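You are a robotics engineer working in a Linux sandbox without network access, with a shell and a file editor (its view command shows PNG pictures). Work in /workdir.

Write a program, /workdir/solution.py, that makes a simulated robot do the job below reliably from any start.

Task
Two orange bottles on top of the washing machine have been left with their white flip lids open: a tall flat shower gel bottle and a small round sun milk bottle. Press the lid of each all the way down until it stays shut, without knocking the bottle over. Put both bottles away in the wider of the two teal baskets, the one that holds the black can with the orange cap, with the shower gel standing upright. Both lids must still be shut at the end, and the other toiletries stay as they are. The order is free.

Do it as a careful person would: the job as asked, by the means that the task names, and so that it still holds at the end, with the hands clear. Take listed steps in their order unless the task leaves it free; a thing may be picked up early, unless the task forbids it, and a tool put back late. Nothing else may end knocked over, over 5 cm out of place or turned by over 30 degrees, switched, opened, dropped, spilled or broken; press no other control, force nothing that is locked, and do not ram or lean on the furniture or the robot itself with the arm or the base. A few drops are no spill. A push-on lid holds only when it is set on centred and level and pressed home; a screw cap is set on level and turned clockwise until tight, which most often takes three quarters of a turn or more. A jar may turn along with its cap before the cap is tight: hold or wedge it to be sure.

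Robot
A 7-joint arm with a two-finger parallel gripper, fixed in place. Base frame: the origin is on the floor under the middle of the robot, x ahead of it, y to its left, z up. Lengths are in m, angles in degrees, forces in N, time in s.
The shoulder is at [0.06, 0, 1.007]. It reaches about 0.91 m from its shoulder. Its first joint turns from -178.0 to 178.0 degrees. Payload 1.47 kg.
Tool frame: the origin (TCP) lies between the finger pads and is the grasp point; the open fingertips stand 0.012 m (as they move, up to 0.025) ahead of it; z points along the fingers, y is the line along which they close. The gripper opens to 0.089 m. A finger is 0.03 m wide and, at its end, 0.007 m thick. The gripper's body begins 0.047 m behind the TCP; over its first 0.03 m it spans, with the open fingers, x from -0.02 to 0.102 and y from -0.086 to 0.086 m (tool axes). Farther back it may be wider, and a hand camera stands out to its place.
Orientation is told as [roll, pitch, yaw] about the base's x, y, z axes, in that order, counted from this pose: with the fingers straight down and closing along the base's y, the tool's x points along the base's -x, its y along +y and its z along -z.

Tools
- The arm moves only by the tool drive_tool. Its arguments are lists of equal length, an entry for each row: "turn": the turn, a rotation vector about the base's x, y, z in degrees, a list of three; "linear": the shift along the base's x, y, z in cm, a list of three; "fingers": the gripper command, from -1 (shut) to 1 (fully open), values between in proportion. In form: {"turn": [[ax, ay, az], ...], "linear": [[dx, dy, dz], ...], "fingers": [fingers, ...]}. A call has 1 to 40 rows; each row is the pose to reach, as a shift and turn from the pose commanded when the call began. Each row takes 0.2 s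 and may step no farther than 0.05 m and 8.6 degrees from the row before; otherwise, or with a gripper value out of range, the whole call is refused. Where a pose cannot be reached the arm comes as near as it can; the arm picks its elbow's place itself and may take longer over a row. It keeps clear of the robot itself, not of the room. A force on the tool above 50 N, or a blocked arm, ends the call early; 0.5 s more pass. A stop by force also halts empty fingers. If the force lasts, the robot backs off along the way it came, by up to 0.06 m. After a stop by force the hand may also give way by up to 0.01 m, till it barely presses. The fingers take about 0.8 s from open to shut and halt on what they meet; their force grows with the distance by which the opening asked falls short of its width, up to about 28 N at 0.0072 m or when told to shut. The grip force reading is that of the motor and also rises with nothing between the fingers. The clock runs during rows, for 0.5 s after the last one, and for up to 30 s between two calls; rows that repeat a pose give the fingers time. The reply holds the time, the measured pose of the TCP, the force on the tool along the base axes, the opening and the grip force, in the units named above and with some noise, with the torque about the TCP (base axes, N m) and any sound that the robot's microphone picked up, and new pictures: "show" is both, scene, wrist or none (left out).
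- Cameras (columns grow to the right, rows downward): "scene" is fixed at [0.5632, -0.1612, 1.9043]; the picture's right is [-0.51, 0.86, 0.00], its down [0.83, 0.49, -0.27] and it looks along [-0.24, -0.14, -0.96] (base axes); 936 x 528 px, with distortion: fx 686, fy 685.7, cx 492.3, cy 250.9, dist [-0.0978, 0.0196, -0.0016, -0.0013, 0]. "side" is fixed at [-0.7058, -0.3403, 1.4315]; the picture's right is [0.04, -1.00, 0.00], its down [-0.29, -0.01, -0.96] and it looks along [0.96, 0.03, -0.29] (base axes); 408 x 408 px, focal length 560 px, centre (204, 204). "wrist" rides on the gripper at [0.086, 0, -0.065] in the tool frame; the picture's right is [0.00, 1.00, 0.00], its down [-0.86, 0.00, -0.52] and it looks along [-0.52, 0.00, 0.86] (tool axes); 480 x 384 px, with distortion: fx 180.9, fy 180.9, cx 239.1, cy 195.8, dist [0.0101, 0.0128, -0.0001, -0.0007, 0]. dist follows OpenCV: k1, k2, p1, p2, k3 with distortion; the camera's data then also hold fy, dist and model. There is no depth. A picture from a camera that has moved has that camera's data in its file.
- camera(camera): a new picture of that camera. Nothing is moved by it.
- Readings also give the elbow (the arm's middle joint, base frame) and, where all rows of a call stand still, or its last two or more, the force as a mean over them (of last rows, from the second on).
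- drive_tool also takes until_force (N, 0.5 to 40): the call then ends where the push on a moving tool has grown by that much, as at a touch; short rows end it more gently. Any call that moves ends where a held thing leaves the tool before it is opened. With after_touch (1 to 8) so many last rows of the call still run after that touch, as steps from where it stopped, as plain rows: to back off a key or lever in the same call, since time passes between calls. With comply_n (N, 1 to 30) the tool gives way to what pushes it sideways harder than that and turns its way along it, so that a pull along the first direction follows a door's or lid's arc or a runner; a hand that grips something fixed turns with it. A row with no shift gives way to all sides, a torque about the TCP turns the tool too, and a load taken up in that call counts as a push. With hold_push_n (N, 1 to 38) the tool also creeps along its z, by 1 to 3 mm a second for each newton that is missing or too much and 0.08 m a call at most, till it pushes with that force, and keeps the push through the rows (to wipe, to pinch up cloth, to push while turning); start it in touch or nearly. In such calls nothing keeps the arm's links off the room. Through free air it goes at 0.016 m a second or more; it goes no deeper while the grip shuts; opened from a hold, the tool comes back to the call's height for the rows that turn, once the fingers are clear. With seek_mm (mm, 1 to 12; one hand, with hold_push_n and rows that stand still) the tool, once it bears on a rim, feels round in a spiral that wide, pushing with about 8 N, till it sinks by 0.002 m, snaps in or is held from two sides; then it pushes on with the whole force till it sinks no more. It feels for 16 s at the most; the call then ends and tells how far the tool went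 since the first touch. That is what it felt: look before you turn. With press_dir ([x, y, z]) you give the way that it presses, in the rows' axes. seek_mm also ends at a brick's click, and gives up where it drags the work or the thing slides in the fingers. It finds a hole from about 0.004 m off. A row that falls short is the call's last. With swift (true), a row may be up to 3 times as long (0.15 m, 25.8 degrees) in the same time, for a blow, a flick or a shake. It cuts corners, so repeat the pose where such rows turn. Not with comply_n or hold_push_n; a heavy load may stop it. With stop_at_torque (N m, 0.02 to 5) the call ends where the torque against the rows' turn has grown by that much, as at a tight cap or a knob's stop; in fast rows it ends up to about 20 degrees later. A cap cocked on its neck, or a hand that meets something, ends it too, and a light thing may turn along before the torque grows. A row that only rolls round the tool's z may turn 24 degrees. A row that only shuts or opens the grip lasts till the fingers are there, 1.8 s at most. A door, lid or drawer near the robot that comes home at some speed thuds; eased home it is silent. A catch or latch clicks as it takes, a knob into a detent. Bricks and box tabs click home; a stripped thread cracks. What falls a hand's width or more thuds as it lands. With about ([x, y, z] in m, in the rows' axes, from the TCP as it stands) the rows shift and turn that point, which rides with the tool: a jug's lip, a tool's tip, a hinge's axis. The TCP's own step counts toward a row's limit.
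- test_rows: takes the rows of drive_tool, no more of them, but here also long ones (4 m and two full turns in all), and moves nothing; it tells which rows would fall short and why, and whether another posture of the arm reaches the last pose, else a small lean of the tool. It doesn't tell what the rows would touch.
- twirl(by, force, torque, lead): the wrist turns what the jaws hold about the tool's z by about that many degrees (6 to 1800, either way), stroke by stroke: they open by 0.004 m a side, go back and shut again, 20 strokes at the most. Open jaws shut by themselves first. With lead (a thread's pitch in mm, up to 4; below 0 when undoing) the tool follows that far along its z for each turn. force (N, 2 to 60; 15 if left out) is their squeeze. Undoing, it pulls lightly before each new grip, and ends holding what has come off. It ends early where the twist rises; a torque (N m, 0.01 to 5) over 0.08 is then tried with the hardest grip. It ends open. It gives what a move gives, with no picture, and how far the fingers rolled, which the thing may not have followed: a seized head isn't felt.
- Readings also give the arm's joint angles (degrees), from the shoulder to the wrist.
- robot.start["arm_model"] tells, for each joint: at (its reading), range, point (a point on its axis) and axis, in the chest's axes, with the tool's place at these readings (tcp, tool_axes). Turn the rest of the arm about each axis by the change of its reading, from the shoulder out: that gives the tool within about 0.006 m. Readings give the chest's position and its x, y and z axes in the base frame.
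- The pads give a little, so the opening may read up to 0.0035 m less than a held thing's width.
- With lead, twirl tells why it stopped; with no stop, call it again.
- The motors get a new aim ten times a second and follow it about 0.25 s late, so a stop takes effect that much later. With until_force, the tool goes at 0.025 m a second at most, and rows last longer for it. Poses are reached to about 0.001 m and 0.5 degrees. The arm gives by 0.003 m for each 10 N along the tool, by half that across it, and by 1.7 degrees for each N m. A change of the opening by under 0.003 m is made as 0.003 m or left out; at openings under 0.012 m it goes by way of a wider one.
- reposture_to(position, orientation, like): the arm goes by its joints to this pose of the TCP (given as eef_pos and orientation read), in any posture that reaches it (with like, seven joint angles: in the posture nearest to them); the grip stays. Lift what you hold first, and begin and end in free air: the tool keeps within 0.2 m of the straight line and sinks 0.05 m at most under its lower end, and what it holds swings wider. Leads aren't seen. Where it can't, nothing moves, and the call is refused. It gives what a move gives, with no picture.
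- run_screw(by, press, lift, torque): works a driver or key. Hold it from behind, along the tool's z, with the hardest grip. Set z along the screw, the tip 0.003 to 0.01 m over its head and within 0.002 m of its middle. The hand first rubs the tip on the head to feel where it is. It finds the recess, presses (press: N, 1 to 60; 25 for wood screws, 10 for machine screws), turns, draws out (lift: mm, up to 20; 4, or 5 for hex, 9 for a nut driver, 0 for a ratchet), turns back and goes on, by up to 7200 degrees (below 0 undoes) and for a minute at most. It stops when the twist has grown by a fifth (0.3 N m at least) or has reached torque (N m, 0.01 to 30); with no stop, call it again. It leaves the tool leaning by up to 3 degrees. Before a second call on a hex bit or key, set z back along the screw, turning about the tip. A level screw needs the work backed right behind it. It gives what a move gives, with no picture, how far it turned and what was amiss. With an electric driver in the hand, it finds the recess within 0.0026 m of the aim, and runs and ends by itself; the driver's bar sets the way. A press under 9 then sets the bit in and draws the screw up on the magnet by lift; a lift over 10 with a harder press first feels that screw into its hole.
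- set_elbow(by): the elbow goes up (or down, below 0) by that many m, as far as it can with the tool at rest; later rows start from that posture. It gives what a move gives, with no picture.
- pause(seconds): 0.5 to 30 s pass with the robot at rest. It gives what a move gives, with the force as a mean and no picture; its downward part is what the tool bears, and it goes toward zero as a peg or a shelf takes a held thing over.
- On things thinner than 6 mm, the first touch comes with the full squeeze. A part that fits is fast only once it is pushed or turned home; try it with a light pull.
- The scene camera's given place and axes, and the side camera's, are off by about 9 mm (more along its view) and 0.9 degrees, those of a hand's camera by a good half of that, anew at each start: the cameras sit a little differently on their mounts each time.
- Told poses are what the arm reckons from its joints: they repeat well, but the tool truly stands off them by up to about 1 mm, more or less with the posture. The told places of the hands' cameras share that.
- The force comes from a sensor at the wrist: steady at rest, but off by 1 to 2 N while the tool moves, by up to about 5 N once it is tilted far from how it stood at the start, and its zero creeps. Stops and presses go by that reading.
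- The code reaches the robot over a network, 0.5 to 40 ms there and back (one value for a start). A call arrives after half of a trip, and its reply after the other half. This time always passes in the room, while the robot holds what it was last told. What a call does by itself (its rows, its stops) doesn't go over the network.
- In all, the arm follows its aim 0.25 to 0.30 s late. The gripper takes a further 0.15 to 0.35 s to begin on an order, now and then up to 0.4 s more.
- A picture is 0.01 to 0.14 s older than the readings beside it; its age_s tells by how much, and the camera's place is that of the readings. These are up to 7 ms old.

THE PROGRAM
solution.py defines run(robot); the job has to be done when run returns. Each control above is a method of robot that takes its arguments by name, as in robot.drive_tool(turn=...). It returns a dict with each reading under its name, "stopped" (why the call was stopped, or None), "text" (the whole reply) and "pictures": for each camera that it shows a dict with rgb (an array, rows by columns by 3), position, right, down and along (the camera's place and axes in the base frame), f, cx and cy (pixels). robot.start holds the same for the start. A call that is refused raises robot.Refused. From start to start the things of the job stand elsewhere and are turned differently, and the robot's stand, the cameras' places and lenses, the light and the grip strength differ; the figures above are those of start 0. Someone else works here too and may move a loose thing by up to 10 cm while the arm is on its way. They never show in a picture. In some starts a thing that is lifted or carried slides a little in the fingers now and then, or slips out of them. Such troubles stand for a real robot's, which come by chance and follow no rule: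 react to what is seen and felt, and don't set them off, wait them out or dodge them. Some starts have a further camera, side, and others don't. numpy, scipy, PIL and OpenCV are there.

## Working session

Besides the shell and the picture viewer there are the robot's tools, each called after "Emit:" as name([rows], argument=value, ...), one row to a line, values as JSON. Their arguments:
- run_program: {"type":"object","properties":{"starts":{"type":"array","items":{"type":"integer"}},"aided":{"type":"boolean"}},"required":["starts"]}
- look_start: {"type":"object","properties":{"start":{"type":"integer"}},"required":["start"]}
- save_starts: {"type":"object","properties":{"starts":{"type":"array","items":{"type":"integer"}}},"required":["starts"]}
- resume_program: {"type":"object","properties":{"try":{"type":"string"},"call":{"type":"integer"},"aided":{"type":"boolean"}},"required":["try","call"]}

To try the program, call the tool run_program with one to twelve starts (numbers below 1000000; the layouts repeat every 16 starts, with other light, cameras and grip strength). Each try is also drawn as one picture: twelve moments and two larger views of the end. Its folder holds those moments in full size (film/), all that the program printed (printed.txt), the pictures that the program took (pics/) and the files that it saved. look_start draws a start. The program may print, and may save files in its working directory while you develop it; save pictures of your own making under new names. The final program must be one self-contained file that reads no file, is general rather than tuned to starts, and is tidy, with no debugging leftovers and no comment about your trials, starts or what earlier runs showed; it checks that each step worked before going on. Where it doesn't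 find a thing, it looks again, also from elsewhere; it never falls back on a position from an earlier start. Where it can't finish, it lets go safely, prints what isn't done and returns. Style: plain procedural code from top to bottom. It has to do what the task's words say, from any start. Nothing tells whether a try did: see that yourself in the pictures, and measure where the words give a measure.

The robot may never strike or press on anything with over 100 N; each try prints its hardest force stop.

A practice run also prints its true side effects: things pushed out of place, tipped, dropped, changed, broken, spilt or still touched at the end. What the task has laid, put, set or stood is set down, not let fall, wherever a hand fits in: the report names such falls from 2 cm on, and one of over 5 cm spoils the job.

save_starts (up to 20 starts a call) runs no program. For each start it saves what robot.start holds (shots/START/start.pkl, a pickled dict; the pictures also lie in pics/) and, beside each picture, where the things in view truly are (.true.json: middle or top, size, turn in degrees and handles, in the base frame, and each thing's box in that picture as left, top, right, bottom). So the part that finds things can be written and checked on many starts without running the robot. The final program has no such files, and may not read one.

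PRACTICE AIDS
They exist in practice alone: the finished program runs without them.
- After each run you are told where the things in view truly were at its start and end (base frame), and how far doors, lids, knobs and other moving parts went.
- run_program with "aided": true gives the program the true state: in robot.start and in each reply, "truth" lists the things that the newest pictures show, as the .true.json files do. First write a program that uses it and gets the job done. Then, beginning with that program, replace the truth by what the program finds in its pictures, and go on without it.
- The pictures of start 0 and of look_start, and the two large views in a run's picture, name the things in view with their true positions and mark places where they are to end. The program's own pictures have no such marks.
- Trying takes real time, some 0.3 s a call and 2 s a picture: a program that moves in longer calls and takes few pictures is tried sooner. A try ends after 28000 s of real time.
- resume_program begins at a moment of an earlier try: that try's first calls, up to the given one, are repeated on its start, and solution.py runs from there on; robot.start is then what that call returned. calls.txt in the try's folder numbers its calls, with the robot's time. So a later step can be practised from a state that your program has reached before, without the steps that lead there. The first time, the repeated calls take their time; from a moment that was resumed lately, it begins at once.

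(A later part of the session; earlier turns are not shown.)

Emit:
run_program(starts=[1023,1024,1025,1026,1027,1028,1029,1030,1031,1032])

```text
start 1023: the program ran to its end; ended at 326 s after 216 calls; force stops 0; side effects: none; picture: runs/026_start1023/film.png
truly, at the start (base frame, m): peach shower gel flip lid middle [0.348, -0.458, 1.024], turned to 100.0 degrees (shut 0.0, open 150.0); travel sun milk flip lid middle [0.358, -0.553, 0.944], turned to 100.0 degrees (shut 0.0, open 150.0); shower gel bottle middle [0.331, -0.448, 0.931], turned -121.0 degrees; travel bottle middle [0.352, -0.534, 0.891], turned -162.0 degrees; rose body lotion pump middle [0.357, -0.314, 1.037], slid to -0.0 (shut 0.0, open 0.012); mascara cap middle [0.43, -0.148, 0.949], turned -177.0 degrees; lotion bottle middle [0.363, -0.316, 0.929], turned -110.0 degrees; mascara cap middle [0.449, -0.215, 0.949], turned -175.0 degrees; cedar shower gel flip lid middle [0.548, -0.245, 1.025], turned to -0.0 degrees (shut 0.0, open 150.0)
truly, at the end (base frame, m): peach shower gel flip lid middle [0.544, -0.116, 1.025], turned to -0.0 degrees (shut 0.0, open 150.0); travel sun milk flip lid middle [0.449, -0.099, 0.945], turned to -0.0 degrees (shut 0.0, open 150.0); shower gel bottle middle [0.545, -0.115, 0.937], turned -53.0 degrees; big teal basket top [0.52, -0.169, 0.856], turned -176.0 degrees; travel bottle middle [0.449, -0.1, 0.897], turned -142.0 degrees; cedar shower gel flip lid middle [0.548, -0.245, 1.025], turned to -0.0 degrees (shut 0.0, open 150.0); toner bottle cap middle [0.608, -0.121, 0.975], turned 121.0 degrees; deodorant can cap middle [0.616, -0.242, 0.992], turned 160.0 degrees; mascara cap middle [0.43, -0.148, 0.949],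 turned -177.0 degrees; mascara cap middle [0.449, -0.215, 0.949], turned -175.0 degrees; toothpaste tube middle [0.56, -0.196, 0.931], turned -170.0 degrees; toner bottle middle [0.608, -0.121, 0.919], turned 121.0 degrees; clay mask tube middle [0.472, -0.136, 0.918], turned 180.0 degrees; shower gel bottle middle [0.548, -0.246, 0.937], turned -179.0 degrees; storage basket middle [0.52, -0.169, 0.912], turned -176.0 degrees; hair wax jar lid middle [0.494, -0.19, 0.899], turned 117.0 degrees
truly, parts that move: peach shower gel flip lid turns from 0 (shut) to 150 (open) degrees: 100 at the start, -0 to 100.8 on the way, -0 at the end; travel sun milk flip lid turns from 0 (shut) to 150 (open) degrees: 100 at the start, -0 to 100 on the way, -0 at the end; rose body lotion pump slides from 0 (shut) to 12 (open) mm: -0 at the start, -0 to -0 on the way, -0 at the end; cedar shower gel flip lid turns from 0 (shut) to 150 (open) degrees: -0 at the start, -0 to -0 on the way, -0 at the end; cedar shower gel flip lid turns from 0 (shut) to 150 (open) degrees: -0 at the start, -0 to -0 on the way, -0 at the end; cedar shower gel flip lid turns from 0 (shut) to 150 (open) degrees: -0 at the start, -0 to -0 on the way, -0 at the end; volume conditioner flip lid turns from 0 (shut) to 150 (open) degrees: -0 at the start, -0 to -0 on the way, -0 at the end; extra rinse button slides from 0 (shut) to 3 (open) mm: -0 at the start, -0 to -0 on the way, -0 at the end
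The shower gel stands in the wide basket with its lid shut.
The sun milk stands in the wide basket with its lid shut.

start 1024: the program ran to its end; ended at 377 s after 252 calls; force stops 0; side effects: none; picture: runs/026_start1024/film.png
truly, at the start (base frame, m): peach shower gel flip lid middle [0.388, -0.472, 1.024], turned to 100.0 degrees (shut 0.0, open 150.0); travel sun milk flip lid middle [0.315, -0.55, 0.944], turned to 100.0 degrees (shut 0.0, open 150.0); shower gel bottle middle [0.401, -0.457, 0.931], turned 139.0 degrees; travel bottle middle [0.318, -0.53, 0.891], turned 171.0 degrees; rose body lotion pump middle [0.438, -0.37, 1.037], slid to -0.0 (shut 0.0, open 0.012); mascara cap middle [0.511, -0.204, 0.949], turned -177.0 degrees; mascara cap middle [0.53, -0.271, 0.949], turned -175.0 degrees; cedar shower gel flip lid middle [0.629, -0.301, 1.025], turned to -0.0 degrees (shut 0.0, open 150.0); mascara tube middle [0.511, -0.204, 0.896], turned -177.0 degrees; lotion bottle middle [0.444, -0.372, 0.929], turned -110.0 degrees; clay mask tube middle [0.553, -0.192, 0.918], turned 180.0 degrees; mascara tube middle [0.53, -0.271, 0.896], turned -175.0 degrees; hair wax jar lid middle [0.575, -0.246, 0.899], turned 117.0 degrees; face scrub tube middle [0.556, -0.312, 0.918], turned -176.0 degrees; toner bottle cap middle [0.689, -0.177, 0.975], turned 121.0 degrees; storage basket middle [0.601, -0.225, 0.912], turned -176.0 degrees
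truly, at the end (base frame, m): peach shower gel flip lid middle [0.621, -0.173, 1.025], turned to -0.0 degrees (shut 0.0, open 150.0); travel sun milk flip lid middle [0.536, -0.152, 0.945], turned to -0.0 degrees (shut 0.0, open 150.0); shower gel bottle middle [0.621, -0.173, 0.937], turned -127.0 degrees; big teal basket top [0.601, -0.225, 0.856], turned -176.0 degrees; travel bottle middle [0.536, -0.153, 0.897], turned -175.0 degrees; cedar shower gel flip lid middle [0.629, -0.301, 1.025], turned to -0.0 degrees (shut 0.0, open 150.0); toner bottle cap middle [0.689, -0.177, 0.975], turned 121.0 degrees; deodorant can cap middle [0.697, -0.298, 0.992], turned 160.0 degrees; mascara cap middle [0.511, -0.204, 0.949], turned -177.0 degrees; mascara cap middle [0.53, -0.271, 0.949], turned -175.0 degrees; toothpaste tube middle [0.641, -0.252, 0.931], turned -170.0 degrees; toner bottle middle [0.689, -0.177, 0.919], turned 121.0 degrees; clay mask tube middle [0.553, -0.192, 0.918], turned 180.0 degrees; shower gel bottle middle [0.629, -0.302, 0.937], turned -179.0 degrees; storage basket middle [0.601, -0.225, 0.912], turned -176.0 degrees; hair wax jar lid middle [0.575, -0.246, 0.899], turned 117.0 degrees
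truly, parts that move: peach shower gel flip lid turns from 0 (shut) to 150 (open) degrees: 100 at the start, -0 to 100.1 on the way, -0 at the end; travel sun milk flip lid turns from 0 (shut) to 150 (open) degrees: 100 at the start, -0 to 100 on the way, -0 at the end; rose body lotion pump slides from 0 (shut) to 12 (open) mm: -0 at the start, -0 to -0 on the way, -0 at the end; cedar shower gel flip lid turns from 0 (shut) to 150 (open) degrees: -0 at the start, -0 to -0 on the way, -0 at the end; cedar shower gel flip lid turns from 0 (shut) to 150 (open) degrees: -0 at the start, -0 to -0 on the way, -0 at the end; cedar shower gel flip lid turns from 0 (shut) to 150 (open) degrees: -0 at the start, -0 to -0 on the way, -0 at the end; programme dial turns from 0 (shut) to 315 (open) degrees: 0 at the start, 0 to 0 on the way, 0 at the end; washer power button slides from 0 (shut) to 3 (open) mm: -0 at the start, -0 to -0 on the way, -0 at the end
Trouble with the shower gel: it slid too far in the fingers.
Trouble with the shower gel: it no longer stands where it was seen.
The shower gel stands in the wide basket with its lid shut.
The sun milk stands in the wide basket with its lid shut.

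start 1025: the program ran to its end; ended at 311 s after 208 calls; force stops 0; side effects: none; picture: runs/026_start1025/film.png
truly, at the start (base frame, m): peach shower gel flip lid middle [0.469, -0.478, 1.024], turned to 100.0 degrees (shut 0.0, open 150.0); travel sun milk flip lid middle [0.379, -0.567, 0.944], turned to 100.0 degrees (shut 0.0, open 150.0); shower gel bottle middle [0.45, -0.476, 0.931], turned -97.0 degrees; travel bottle middle [0.36, -0.566, 0.891], turned -93.0 degrees; mascara cap middle [0.523, -0.204, 0.949], turned -177.0 degrees; rose body lotion pump middle [0.45, -0.37, 1.037], slid to -0.0 (shut 0.0, open 0.012)
truly, at the end (base frame, m): peach shower gel flip lid middle [0.639, -0.157, 1.025], turned to -0.0 degrees (shut 0.0, open 150.0); travel sun milk flip lid middle [0.545, -0.154, 0.945], turned to -0.0 degrees (shut 0.0, open 150.0); shower gel bottle middle [0.64, -0.157, 0.937], turned -117.0 degrees; big teal basket top [0.613, -0.225, 0.856], turned -176.0 degrees; travel bottle middle [0.545, -0.153, 0.897], turned -3.0 degrees; toner bottle cap middle [0.701, -0.177, 0.975], turned 121.0 degrees; cedar shower gel flip lid middle [0.641, -0.301, 1.025], turned to -0.0 degrees (shut 0.0, open 150.0); deodorant can cap middle [0.709, -0.298, 0.992], turned 160.0 degrees; mascara cap middle [0.523, -0.204, 0.949], turned -177.0 degrees; mascara cap middle [0.542, -0.271, 0.949], turned -175.0 degrees; toner bottle middle [0.701, -0.177, 0.919], turned 121.0 degrees; toothpaste tube middle [0.653, -0.252, 0.931], turned -170.0 degrees; clay mask tube middle [0.565, -0.192, 0.918], turned 180.0 degrees; shower gel bottle middle [0.641, -0.302, 0.937], turned -179.0 degrees; storage basket middle [0.613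, -0.225, 0.912], turned -176.0 degrees; hair wax jar lid middle [0.587, -0.246, 0.899], turned 117.0 degrees
truly, parts that move: peach shower gel flip lid turns from 0 (shut) to 150 (open) degrees: 100 at the start, -0 to 100.1 on the way, -0 at the end; travel sun milk flip lid turns from 0 (shut) to 150 (open) degrees: 100 at the start, -0 to 100.1 on the way, -0 at the end; rose body lotion pump slides from 0 (shut) to 12 (open) mm: -0 at the start, -0 to -0 on the way, -0 at the end; cedar shower gel flip lid turns from 0 (shut) to 150 (open) degrees: -0 at the start, -0 to -0 on the way, -0 at the end; washer power button slides from 0 (shut) to 3 (open) mm: -0 at the start, -0 to -0 on the way, -0 at the end; washer start button slides from 0 (shut) to 3 (open) mm: -0 at the start, -0 to -0 on the way, -0 at the end; programme dial turns from 0 (shut) to 315 (open) degrees: 0 at the start, 0 to 0 on the way, 0 at the end; cedar shower gel flip lid turns from 0 (shut) to 150 (open) degrees: -0 at the start, -0 to -0 on the way, -0 at the end
The shower gel stands in the wide basket with its lid shut.
The sun milk stands in the wide basket with its lid shut.

start 1026: the program ran to its end; ended at 342 s after 225 calls; force stops 0; side effects: none; picture: runs/026_start1026/film.png
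truly, at the start (base frame, m): peach shower gel flip lid middle [0.34, -0.407, 1.024], turned to 100.0 degrees (shut 0.0, open 150.0); travel sun milk flip lid middle [0.333, -0.515, 0.944], turned to 100.0 degrees (shut 0.0, open 150.0); shower gel bottle middle [0.36, -0.405, 0.931], turned 97.0 degrees; big teal basket top [0.586, -0.125, 0.856], turned -176.0 degrees; travel bottle middle [0.32, -0.5, 0.891], turned -139.0 degrees; rose body lotion pump middle [0.423, -0.27, 1.037], slid to -0.0 (shut 0.0, open 0.012); lotion bottle middle [0.429, -0.272, 0.929], turned -110.0 degrees; mascara cap middle [0.515, -0.171, 0.949], turned -175.0 degrees; cedar shower gel flip lid middle [0.614, -0.201, 1.025], turned to -0.0 degrees (shut 0.0, open 150.0); mascara cap middle [0.496, -0.104, 0.949], turned -177.0 degrees; face scrub tube middle [0.541, -0.212, 0.918], turned -176.0 degrees; toner bottle cap middle [0.593, -0.403, 0.975], turned 162.0 degrees; mascara tube middle [0.515, -0.171, 0.896], turned -175.0 degrees; mascara tube middle [0.496, -0.104, 0.896], turned -177.0 degrees; shower gel bottle middle [0.614, -0.202, 0.937], turned -179.0 degrees; hair wax jar lid middle [0.56, -0.146, 0.899], turned 117.0 degrees
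truly, at the end (base frame, m): peach shower gel flip lid middle [0.605, -0.088, 1.025], turned to -0.0 degrees (shut 0.0, open 150.0); travel sun milk flip lid middle [0.521, -0.05, 0.945], turned to -0.0 degrees (shut 0.0, open 150.0); shower gel bottle middle [0.604, -0.088, 0.937], turned 91.0 degrees; big teal basket top [0.586, -0.125, 0.856], turned -176.0 degrees; travel bottle middle [0.521, -0.049, 0.897], turned -17.0 degrees; cedar shower gel flip lid middle [0.614, -0.201, 1.025], turned to -0.0 degrees (shut 0.0, open 150.0); toner bottle cap middle [0.674, -0.077, 0.975], turned 121.0 degrees; deodorant can cap middle [0.682, -0.198, 0.992], turned 160.0 degrees; mascara cap middle [0.496, -0.104, 0.949], turned -177.0 degrees; mascara cap middle [0.515, -0.171, 0.949], turned -175.0 degrees; toothpaste tube middle [0.626, -0.152, 0.931], turned -170.0 degrees; shower gel bottle middle [0.614, -0.202, 0.937], turned -179.0 degrees; clay mask tube middle [0.538, -0.092, 0.918], turned 180.0 degrees; toner bottle middle [0.674, -0.077, 0.919], turned 121.0 degrees; storage basket middle [0.586, -0.125, 0.912], turned -176.0 degrees; hair wax jar lid middle [0.56, -0.146, 0.899], turned 117.0 degrees
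truly, parts that move: peach shower gel flip lid turns from 0 (shut) to 150 (open) degrees: 100 at the start, -0 to 100.3 on the way, -0 at the end; travel sun milk flip lid turns from 0 (shut) to 150 (open) degrees: 100 at the start, -0 to 100 on the way, -0 at the end; rose body lotion pump slides from 0 (shut) to 12 (open) mm: -0 at the start, -0 to -0 on the way, -0 at the end; cedar shower gel flip lid turns from 0 (shut) to 150 (open) degrees: -0 at the start, -0 to -0 on the way, -0 at the end; cedar shower gel flip lid turns from 0 (shut) to 150 (open) degrees: -0 at the start, -0 to -0 on the way, -0 at the end; cedar shower gel flip lid turns from 0 (shut) to 150 (open) degrees: -0 at the start, -0 to -0 on the way, -0 at the end; volume conditioner flip lid turns from 0 (shut) to 150 (open) degrees: -0 at the start, -0 to -0 on the way, -0 at the end; washer power button slides from 0 (shut) to 3 (open) mm: -0 at the start, -0 to -0 on the way, -0 at the end
Trouble with the sun milk: it no longer stands where it was seen.
The shower gel stands in the wide basket with its lid shut.
The sun milk stands in the wide basket with its lid shut.

start 1027: the program ran to its end; ended at 309 s after 208 calls; force stops 0; side effects: none; picture: runs/026_start1027/film.png
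truly, at the start (base frame, m): peach shower gel flip lid middle [0.336, -0.439, 1.024], turned to 100.0 degrees (shut 0.0, open 150.0); travel sun milk flip lid middle [0.317, -0.503, 0.944], turned to 100.0 degrees (shut 0.0, open 150.0); shower gel bottle middle [0.356, -0.44, 0.931], turned 87.0 degrees; big teal basket top [0.52, -0.166, 0.856], turned -176.0 degrees; travel bottle middle [0.323, -0.522, 0.891], turned 17.0 degrees; rose body lotion pump middle [0.357, -0.311, 1.037], slid to -0.0 (shut 0.0, open 0.012)
truly, at the end (base frame, m): peach shower gel flip lid middle [0.548, -0.128, 1.025], turned to -0.0 degrees (shut 0.0, open 150.0); travel sun milk flip lid middle [0.456, -0.094, 0.945], turned to -0.0 degrees (shut 0.0, open 150.0); shower gel bottle middle [0.549, -0.128, 0.937], turned -127.0 degrees; travel bottle middle [0.456, -0.094, 0.897], turned 14.0 degrees; cedar shower gel flip lid middle [0.548, -0.242, 1.025], turned to -0.0 degrees (shut 0.0, open 150.0); toner bottle cap middle [0.608, -0.118, 0.975], turned 121.0 degrees; deodorant can cap middle [0.616, -0.239, 0.992], turned 160.0 degrees; mascara cap middle [0.43, -0.145, 0.949], turned -177.0 degrees; mascara cap middle [0.449, -0.212, 0.949], turned -175.0 degrees; toothpaste tube middle [0.56, -0.193, 0.931], turned -170.0 degrees; shower gel bottle middle [0.548, -0.243, 0.937], turned -179.0 degrees; toner bottle middle [0.608, -0.118, 0.919], turned 121.0 degrees; clay mask tube middle [0.472, -0.133, 0.918], turned 180.0 degrees; storage basket middle [0.52, -0.166, 0.912], turned -176.0 degrees; hair wax jar lid middle [0.494, -0.187, 0.899], turned 117.0 degrees; deodorant can middle [0.616, -0.239, 0.927], turned 160.0 degrees
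truly, parts that move: peach shower gel flip lid turns from 0 (shut) to 150 (open) degrees: 100 at the start, -0 to 100.3 on the way, -0 at the end; travel sun milk flip lid turns from 0 (shut) to 150 (open) degrees: 100 at the start, -0 to 100.1 on the way, -0 at the end; rose body lotion pump slides from 0 (shut) to 12 (open) mm: -0 at the start, -0 to -0 on the way, -0 at the end; cedar shower gel flip lid turns from 0 (shut) to 150 (open) degrees: -0 at the start, -0 to -0 on the way, -0 at the end; cedar shower gel flip lid turns from 0 (shut) to 150 (open) degrees: -0 at the start, -0 to -0 on the way, -0 at the end; cedar shower gel flip lid turns from 0 (shut) to 150 (open) degrees: -0 at the start, -0 to -0 on the way, -0 at the end; volume conditioner flip lid turns from 0 (shut) to 150 (open) degrees: -0 at the start, -0 to -0 on the way, -0 at the end; programme dial turns from 0 (shut) to 315 (open) degrees: 0 at the start, 0 to 0 on the way, 0 at the end
The shower gel stands in the wide basket with its lid shut.
The sun milk stands in the wide basket with its lid shut.

start 1028: the program ran to its end; ended at 346 s after 221 calls; force stops 0; side effects: none; picture: runs/026_start1028/film.png
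truly, at the start (base frame, m): peach shower gel flip lid middle [0.395, -0.364, 1.024], turned to 100.0 degrees (shut 0.0, open 150.0); travel sun milk flip lid middle [0.356, -0.52, 0.944], turned to 100.0 degrees (shut 0.0, open 150.0); shower gel bottle middle [0.376, -0.361, 0.931], turned -97.0 degrees; travel bottle middle [0.373, -0.51, 0.891], turned 121.0 degrees; rose body lotion pump middle [0.453, -0.32, 1.037], slid to -0.0 (shut 0.0, open 0.012)
truly, at the end (base frame, m): peach shower gel flip lid middle [0.637, -0.128, 1.025], turned to -0.0 degrees (shut 0.0, open 150.0); travel sun milk flip lid middle [0.551, -0.096, 0.945], turned to -0.0 degrees (shut 0.0, open 150.0); shower gel bottle middle [0.637, -0.128, 0.937], turned -132.0 degrees; big teal basket top [0.616, -0.175, 0.856], turned -176.0 degrees; travel bottle middle [0.551, -0.097, 0.897], turned 161.0 degrees; cedar shower gel flip lid middle [0.644, -0.251, 1.025], turned to -0.0 degrees (shut 0.0, open 150.0); toner bottle cap middle [0.704, -0.127, 0.975], turned 121.0 degrees; deodorant can cap middle [0.712, -0.248, 0.992], turned 160.0 degrees; mascara cap middle [0.526, -0.154, 0.949], turned -177.0 degrees; mascara cap middle [0.545, -0.221, 0.949], turned -175.0 degrees; toothpaste tube middle [0.656, -0.202, 0.931], turned -170.0 degrees; toner bottle middle [0.704, -0.127, 0.919], turned 121.0 degrees; clay mask tube middle [0.568, -0.142, 0.918], turned 180.0 degrees; shower gel bottle middle [0.644, -0.252, 0.937], turned -179.0 degrees; storage basket middle [0.616, -0.175, 0.912], turned -176.0 degrees; hair wax jar lid middle [0.59, -0.196, 0.899], turned 117.0 degrees
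truly, parts that move: peach shower gel flip lid turns from 0 (shut) to 150 (open) degrees: 100 at the start, 0 to 100 on the way, -0 at the end; travel sun milk flip lid turns from 0 (shut) to 150 (open) degrees: 100 at the start, -0 to 100 on the way, -0 at the end; rose body lotion pump slides from 0 (shut) to 12 (open) mm: -0 at the start, -0 to -0 on the way, -0 at the end; cedar shower gel flip lid turns from 0 (shut) to 150 (open) degrees: -0 at the start, -0 to -0 on the way, -0 at the end; programme dial turns from 0 (shut) to 315 (open) degrees: 0 at the start, 0 to 0 on the way, 0 at the end; washer power button slides from 0 (shut) to 3 (open) mm: -0 at the start, -0 to -0 on the way, -0 at the end; extra rinse button slides from 0 (shut) to 3 (open) mm: -0 at the start, -0 to -0 on the way, -0 at the end; washer start button slides from 0 (shut) to 3 (open) mm: -0 at the start, -0 to -0 on the way, -0 at the end
The shower gel stands in the wide basket with its lid shut.
The sun milk stands in the wide basket with its lid shut.

start 1029: the program ran to its end; ended at 386 s after 245 calls; force stops 0; side effects: none; picture: runs/026_start1029/film.png
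truly, at the start (base frame, m): peach shower gel flip lid middle [0.318, -0.498, 1.024], turned to 100.0 degrees (shut 0.0, open 150.0); travel sun milk flip lid middle [0.399, -0.589, 0.944], turned to 100.0 degrees (shut 0.0, open 150.0); shower gel bottle middle [0.32, -0.478, 0.931], turned 174.0 degrees; big teal basket top [0.558, -0.225, 0.856], turned -176.0 degrees; travel bottle middle [0.411, -0.605, 0.891], turned 37.0 degrees; rose body lotion pump middle [0.395, -0.37, 1.037], slid to -0.0 (shut 0.0, open 0.012)
truly, at the end (base frame, m): peach shower gel flip lid middle [0.584, -0.185, 1.025], turned to -0.0 degrees (shut 0.0, open 150.0); travel sun milk flip lid middle [0.493, -0.148, 0.945], turned to -0.0 degrees (shut 0.0, open 150.0); shower gel bottle middle [0.584, -0.186, 0.937], turned -141.0 degrees; big teal basket top [0.558, -0.225, 0.856], turned -176.0 degrees; travel bottle middle [0.492, -0.149, 0.897], turned 160.0 degrees; cedar shower gel flip lid middle [0.586, -0.301, 1.025], turned to -0.0 degrees (shut 0.0, open 150.0); toner bottle cap middle [0.646, -0.177, 0.975], turned 121.0 degrees; deodorant can cap middle [0.654, -0.298, 0.992], turned 160.0 degrees; mascara cap middle [0.468, -0.204, 0.949], turned -177.0 degrees; mascara cap middle [0.487, -0.271, 0.949], turned -175.0 degrees; toothpaste tube middle [0.598, -0.252, 0.931], turned -170.0 degrees; shower gel bottle middle [0.586, -0.302, 0.937], turned -179.0 degrees; toner bottle middle [0.646, -0.177, 0.919], turned 121.0 degrees; clay mask tube middle [0.51, -0.192, 0.918], turned 180.0 degrees; storage basket middle [0.558, -0.225, 0.912], turned -176.0 degrees; hair wax jar lid middle [0.532, -0.246, 0.899], turned 117.0 degrees
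truly, parts that move: peach shower gel flip lid turns from 0 (shut) to 150 (open) degrees: 100 at the start, -0 to 100.2 on the way, -0 at the end; travel sun milk flip lid turns from 0 (shut) to 150 (open) degrees: 100 at the start, -0 to 100 on the way, -0 at the end; rose body lotion pump slides from 0 (shut) to 12 (open) mm: -0 at the start, -0 to -0 on the way, -0 at the end; cedar shower gel flip lid turns from 0 (shut) to 150 (open) degrees: -0 at the start, -0 to -0 on the way, -0 at the end; programme dial turns from 0 (shut) to 315 (open) degrees: 0 at the start, 0 to 0 on the way, 0 at the end; cedar shower gel flip lid turns from 0 (shut) to 150 (open) degrees: -0 at the start, -0 to -0 on the way, -0 at the end; cedar shower gel flip lid turns from 0 (shut) to 150 (open) degrees: -0 at the start, -0 to -0 on the way, -0 at the end; washer power button slides from 0 (shut) to 3 (open) mm: -0 at the start, -0 to -0 on the way, -0 at the end
The shower gel stands in the wide basket with its lid shut.
The sun milk stands in the wide basket with its lid shut.

start 1030: the program ran to its end; ended at 309 s after 206 calls; force stops 0; side effects: none; picture: runs/026_start1030/film.png
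truly, at the start (base frame, m): peach shower gel flip lid middle [0.339, -0.398, 1.024], turned to 100.0 degrees (shut 0.0, open 150.0); travel sun milk flip lid middle [0.334, -0.468, 0.944], turned to 100.0 degrees (shut 0.0, open 150.0); shower gel bottle middle [0.359, -0.4, 0.931], turned 82.0 degrees; big teal basket top [0.52, -0.165, 0.856], turned -176.0 degrees; travel bottle middle [0.333, -0.488, 0.891], turned -4.0 degrees; mascara cap middle [0.43, -0.144, 0.949], turned -177.0 degrees; rose body lotion pump middle [0.357, -0.31, 1.037], slid to -0.0 (shut 0.0, open 0.012); mascara cap middle [0.449, -0.211, 0.949], turned -175.0 degrees; mascara tube middle [0.43, -0.144, 0.896], turned -177.0 degrees; clay mask tube middle [0.472, -0.132, 0.918], turned 180.0 degrees; cedar shower gel flip lid middle [0.548, -0.241, 1.025], turned to -0.0 degrees (shut 0.0, open 150.0); mascara tube middle [0.449, -0.211, 0.896], turned -175.0 degrees; hair wax jar lid middle [0.494, -0.186, 0.899], turned 117.0 degrees; toner bottle cap middle [0.608, -0.117, 0.975], turned 121.0 degrees; storage basket middle [0.52, -0.165, 0.912], turned -176.0 degrees; lotion bottle middle [0.363, -0.312, 0.929], turned -110.0 degrees
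truly, at the end (base frame, m): peach shower gel flip lid middle [0.544, -0.124, 1.025], turned to -0.0 degrees (shut 0.0, open 150.0); travel sun milk flip lid middle [0.452, -0.093, 0.945], turned to -0.0 degrees (shut 0.0, open 150.0); shower gel bottle middle [0.544, -0.125, 0.937], turned 135.0 degrees; big teal basket top [0.52, -0.165, 0.856], turned -176.0 degrees; travel bottle middle [0.452, -0.092, 0.897], turned 21.0 degrees; cedar shower gel flip lid middle [0.548, -0.241, 1.025], turned to -0.0 degrees (shut 0.0, open 150.0); toner bottle cap middle [0.608, -0.117, 0.975], turned 121.0 degrees; deodorant can cap middle [0.616, -0.238, 0.992], turned 160.0 degrees; mascara cap middle [0.43, -0.144, 0.949], turned -177.0 degrees; mascara cap middle [0.449, -0.211, 0.949], turned -175.0 degrees; toothpaste tube middle [0.56, -0.192, 0.931], turned -170.0 degrees; shower gel bottle middle [0.548, -0.242, 0.937], turned -179.0 degrees; toner bottle middle [0.608, -0.117, 0.919], turned 121.0 degrees; clay mask tube middle [0.472, -0.132, 0.918], turned 180.0 degrees; storage basket middle [0.52, -0.165, 0.912], turned -176.0 degrees; hair wax jar lid middle [0.494, -0.186, 0.899], turned 117.0 degrees
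truly, parts that move: peach shower gel flip lid turns from 0 (shut) to 150 (open) degrees: 100 at the start, 0 to 100 on the way, -0 at the end; travel sun milk flip lid turns from 0 (shut) to 150 (open) degrees: 100 at the start, -0 to 100 on the way, -0 at the end; rose body lotion pump slides from 0 (shut) to 12 (open) mm: -0 at the start, -0 to -0 on the way, -0 at the end; cedar shower gel flip lid turns from 0 (shut) to 150 (open) degrees: -0 at the start, -0 to -0 on the way, -0 at the end; cedar shower gel flip lid turns from 0 (shut) to 150 (open) degrees: -0 at the start, -0 to -0 on the way, -0 at the end; cedar shower gel flip lid turns from 0 (shut) to 150 (open) degrees: -0 at the start, -0 to -0 on the way, -0 at the end; volume conditioner flip lid turns from 0 (shut) to 150 (open) degrees: -0 at the start, -0 to -0 on the way, -0 at the end; washer start button slides from 0 (shut) to 3 (open) mm: -0 at the start, -0 to -0 on the way, -0 at the end
The shower gel stands in the wide basket with its lid shut.
The sun milk stands in the wide basket with its lid shut.

start 1031: the program ran to its end; ended at 310 s after 207 calls; force stops 0; side effects: none; picture: runs/026_start1031/film.png
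truly, at the start (base frame, m): peach shower gel flip lid middle [0.315, -0.463, 1.024], turned to 100.0 degrees (shut 0.0, open 150.0); travel sun milk flip lid middle [0.328, -0.53, 0.944], turned to 100.0 degrees (shut 0.0, open 150.0); shower gel bottle middle [0.331, -0.451, 0.931], turned 127.0 degrees; big teal basket top [0.554, -0.175, 0.856], turned -176.0 degrees; travel bottle middle [0.335, -0.548, 0.891], turned 22.0 degrees; mascara cap middle [0.464, -0.154, 0.949], turned -177.0 degrees; cedar shower gel flip lid middle [0.582, -0.251, 1.025], turned to -0.0 degrees (shut 0.0, open 150.0); toner bottle cap middle [0.642, -0.127, 0.975], turned 121.0 degrees; mascara cap middle [0.483, -0.221, 0.949], turned -175.0 degrees; clay mask tube middle [0.506, -0.142, 0.918], turned 180.0 degrees; rose body lotion pump middle [0.391, -0.32, 1.037], slid to -0.0 (shut 0.0, open 0.012); mascara tube middle [0.464, -0.154, 0.896], turned -177.0 degrees; deodorant can cap middle [0.65, -0.248, 0.992], turned 160.0 degrees; hair wax jar lid middle [0.528, -0.196, 0.899], turned 117.0 degrees; storage basket middle [0.554, -0.175, 0.912], turned -176.0 degrees; toothpaste tube middle [0.595, -0.202, 0.931], turned -170.0 degrees
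truly, at the end (base frame, m): peach shower gel flip lid middle [0.576, -0.123, 1.025], turned to -0.0 degrees (shut 0.0, open 150.0); travel sun milk flip lid middle [0.494, -0.102, 0.945], turned to -0.0 degrees (shut 0.0, open 150.0); shower gel bottle middle [0.576, -0.123, 0.937], turned -135.0 degrees; big teal basket top [0.554, -0.175, 0.856], turned -176.0 degrees; travel bottle middle [0.494, -0.101, 0.897], turned 36.0 degrees; cedar shower gel flip lid middle [0.582, -0.251, 1.025], turned to -0.0 degrees (shut 0.0, open 150.0); toner bottle cap middle [0.642, -0.127, 0.975], turned 121.0 degrees; deodorant can cap middle [0.65, -0.248, 0.992], turned 160.0 degrees; mascara cap middle [0.464, -0.154, 0.949], turned -177.0 degrees; mascara cap middle [0.483, -0.221, 0.949], turned -175.0 degrees; toothpaste tube middle [0.595, -0.202, 0.931], turned -170.0 degrees; toner bottle middle [0.642, -0.127, 0.919], turned 121.0 degrees; clay mask tube middle [0.506, -0.142, 0.918], turned 180.0 degrees; shower gel bottle middle [0.582, -0.252, 0.937], turned -179.0 degrees; storage basket middle [0.554, -0.175, 0.912], turned -176.0 degrees; hair wax jar lid middle [0.528, -0.196, 0.899], turned 117.0 degrees
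truly, parts that move: peach shower gel flip lid turns from 0 (shut) to 150 (open) degrees: 100 at the start, -0 to 100.4 on the way, -0 at the end; travel sun milk flip lid turns from 0 (shut) to 150 (open) degrees: 100 at the start, -0 to 100 on the way, -0 at the end; cedar shower gel flip lid turns from 0 (shut) to 150 (open) degrees: -0 at the start, -0 to -0 on the way, -0 at the end; rose body lotion pump slides from 0 (shut) to 12 (open) mm: -0 at the start, -0 to -0 on the way, -0 at the end; cedar shower gel flip lid turns from 0 (shut) to 150 (open) degrees: -0 at the start, -0 to -0 on the way, -0 at the end; cedar shower gel flip lid turns from 0 (shut) to 150 (open) degrees: -0 at the start, -0 to -0 on the way, -0 at the end; extra rinse button slides from 0 (shut) to 3 (open) mm: -0 at the start, -0 to -0 on the way, -0 at the end; washer power button slides from 0 (shut) to 3 (open) mm: -0 at the start, -0 to -0 on the way, -0 at the end
The shower gel stands in the wide basket with its lid shut.
The sun milk stands in the wide basket with its lid shut.

start 1032: the program ran to its end; ended at 298 s after 203 calls; force stops 0; side effects: none; picture: runs/026_start1032/film.png
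truly, at the start (base frame, m): peach shower gel flip lid middle [0.378, -0.419, 1.024], turned to 100.0 degrees (shut 0.0, open 150.0); travel sun milk flip lid middle [0.32, -0.605, 0.944], turned to 100.0 degrees (shut 0.0, open 150.0); shower gel bottle middle [0.359, -0.424, 0.931], turned -75.0 degrees; travel bottle middle [0.317, -0.586, 0.891], turned -171.0 degrees; rose body lotion pump middle [0.393, -0.32, 1.037], slid to -0.0 (shut 0.0, open 0.012)
truly, at the end (base frame, m): peach shower gel flip lid middle [0.58, -0.133, 1.025], turned to -0.0 degrees (shut 0.0, open 150.0); travel sun milk flip lid middle [0.492, -0.099, 0.945], turned to -0.0 degrees (shut 0.0, open 150.0); shower gel bottle middle [0.58, -0.133, 0.937], turned 46.0 degrees; travel bottle middle [0.492, -0.1, 0.897], turned -166.0 degrees; cedar shower gel flip lid middle [0.584, -0.251, 1.025], turned to -0.0 degrees (shut 0.0, open 150.0); toner bottle cap middle [0.644, -0.127, 0.975], turned 121.0 degrees; deodorant can cap middle [0.652, -0.248, 0.992], turned 160.0 degrees; mascara cap middle [0.466, -0.154, 0.949], turned -177.0 degrees; mascara cap middle [0.485, -0.221, 0.949], turned -175.0 degrees; toothpaste tube middle [0.597, -0.202, 0.931], turned -170.0 degrees; toner bottle middle [0.644, -0.127, 0.919], turned 121.0 degrees; shower gel bottle middle [0.584, -0.252, 0.937], turned -179.0 degrees; clay mask tube middle [0.508, -0.142, 0.918], turned 180.0 degrees; storage basket middle [0.556, -0.175, 0.912], turned -176.0 degrees; hair wax jar lid middle [0.53, -0.196, 0.899], turned 117.0 degrees; deodorant can middle [0.652, -0.248, 0.927], turned 160.0 degrees
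truly, parts that move: peach shower gel flip lid turns from 0 (shut) to 150 (open) degrees: 100 at the start, 0 to 100 on the way, -0 at the end; travel sun milk flip lid turns from 0 (shut) to 150 (open) degrees: 100 at the start, -0 to 100.6 on the way, -0 at the end; rose body lotion pump slides from 0 (shut) to 12 (open) mm: -0 at the start, -0 to -0 on the way, -0 at the end; cedar shower gel flip lid turns from 0 (shut) to 150 (open) degrees: -0 at the start, -0 to -0 on the way, -0 at the end; cedar shower gel flip lid turns from 0 (shut) to 150 (open) degrees: -0 at the start, -0 to -0 on the way, -0 at the end; cedar shower gel flip lid turns from 0 (shut) to 150 (open) degrees: -0 at the start, -0 to -0 on the way, -0 at the end; volume conditioner flip lid turns from 0 (shut) to 150 (open) degrees: -0 at the start, -0 to -0 on the way, -0 at the end; programme dial turns from 0 (shut) to 315 (open) degrees: 0 at the start, 0 to 0 on the way, 0 at the end
The shower gel stands in the wide basket with its lid shut.
The sun milk stands in the wide basket with its lid shut.
```

View /workdir/runs/026_start1024/film.png

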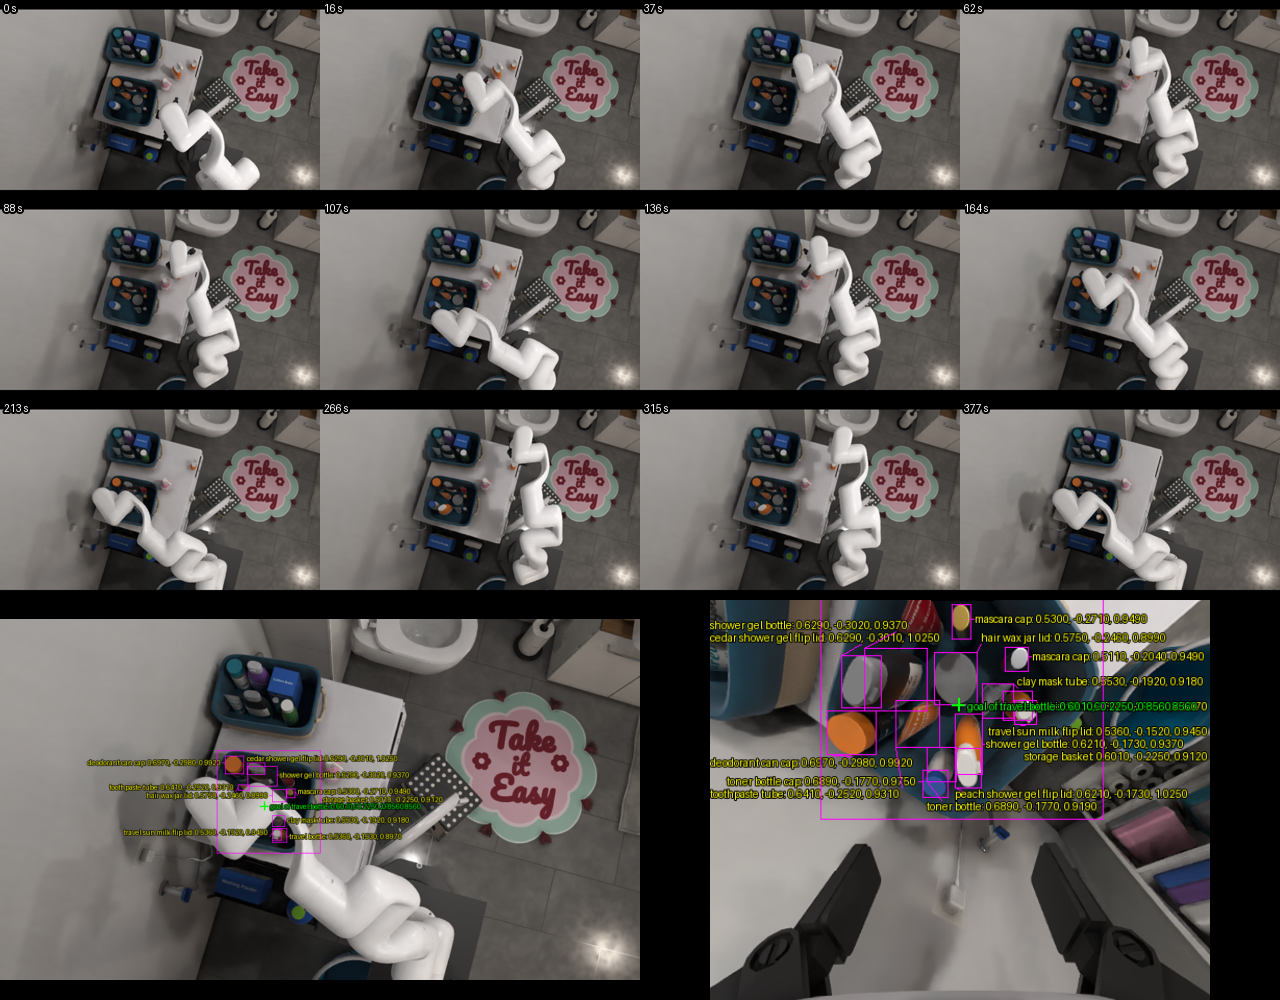

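```bash
cd /workdir; cmp solution.py runs/026_start1032/solution.py && echo "final file is the one tried"; grep -n -E "open\(|pickle|truth|harness|start [0-9]|TODO|import " solution.py; wc -l solution.py; awk 'length>100' solution.py | wc -l
```

```text
final file is the one tried
5:from functools import lru_cache
7:import cv2
8:import numpy as np
9:from scipy import ndimage
10:from scipy.spatial.transform import Rotation
1371 solution.py
0
```

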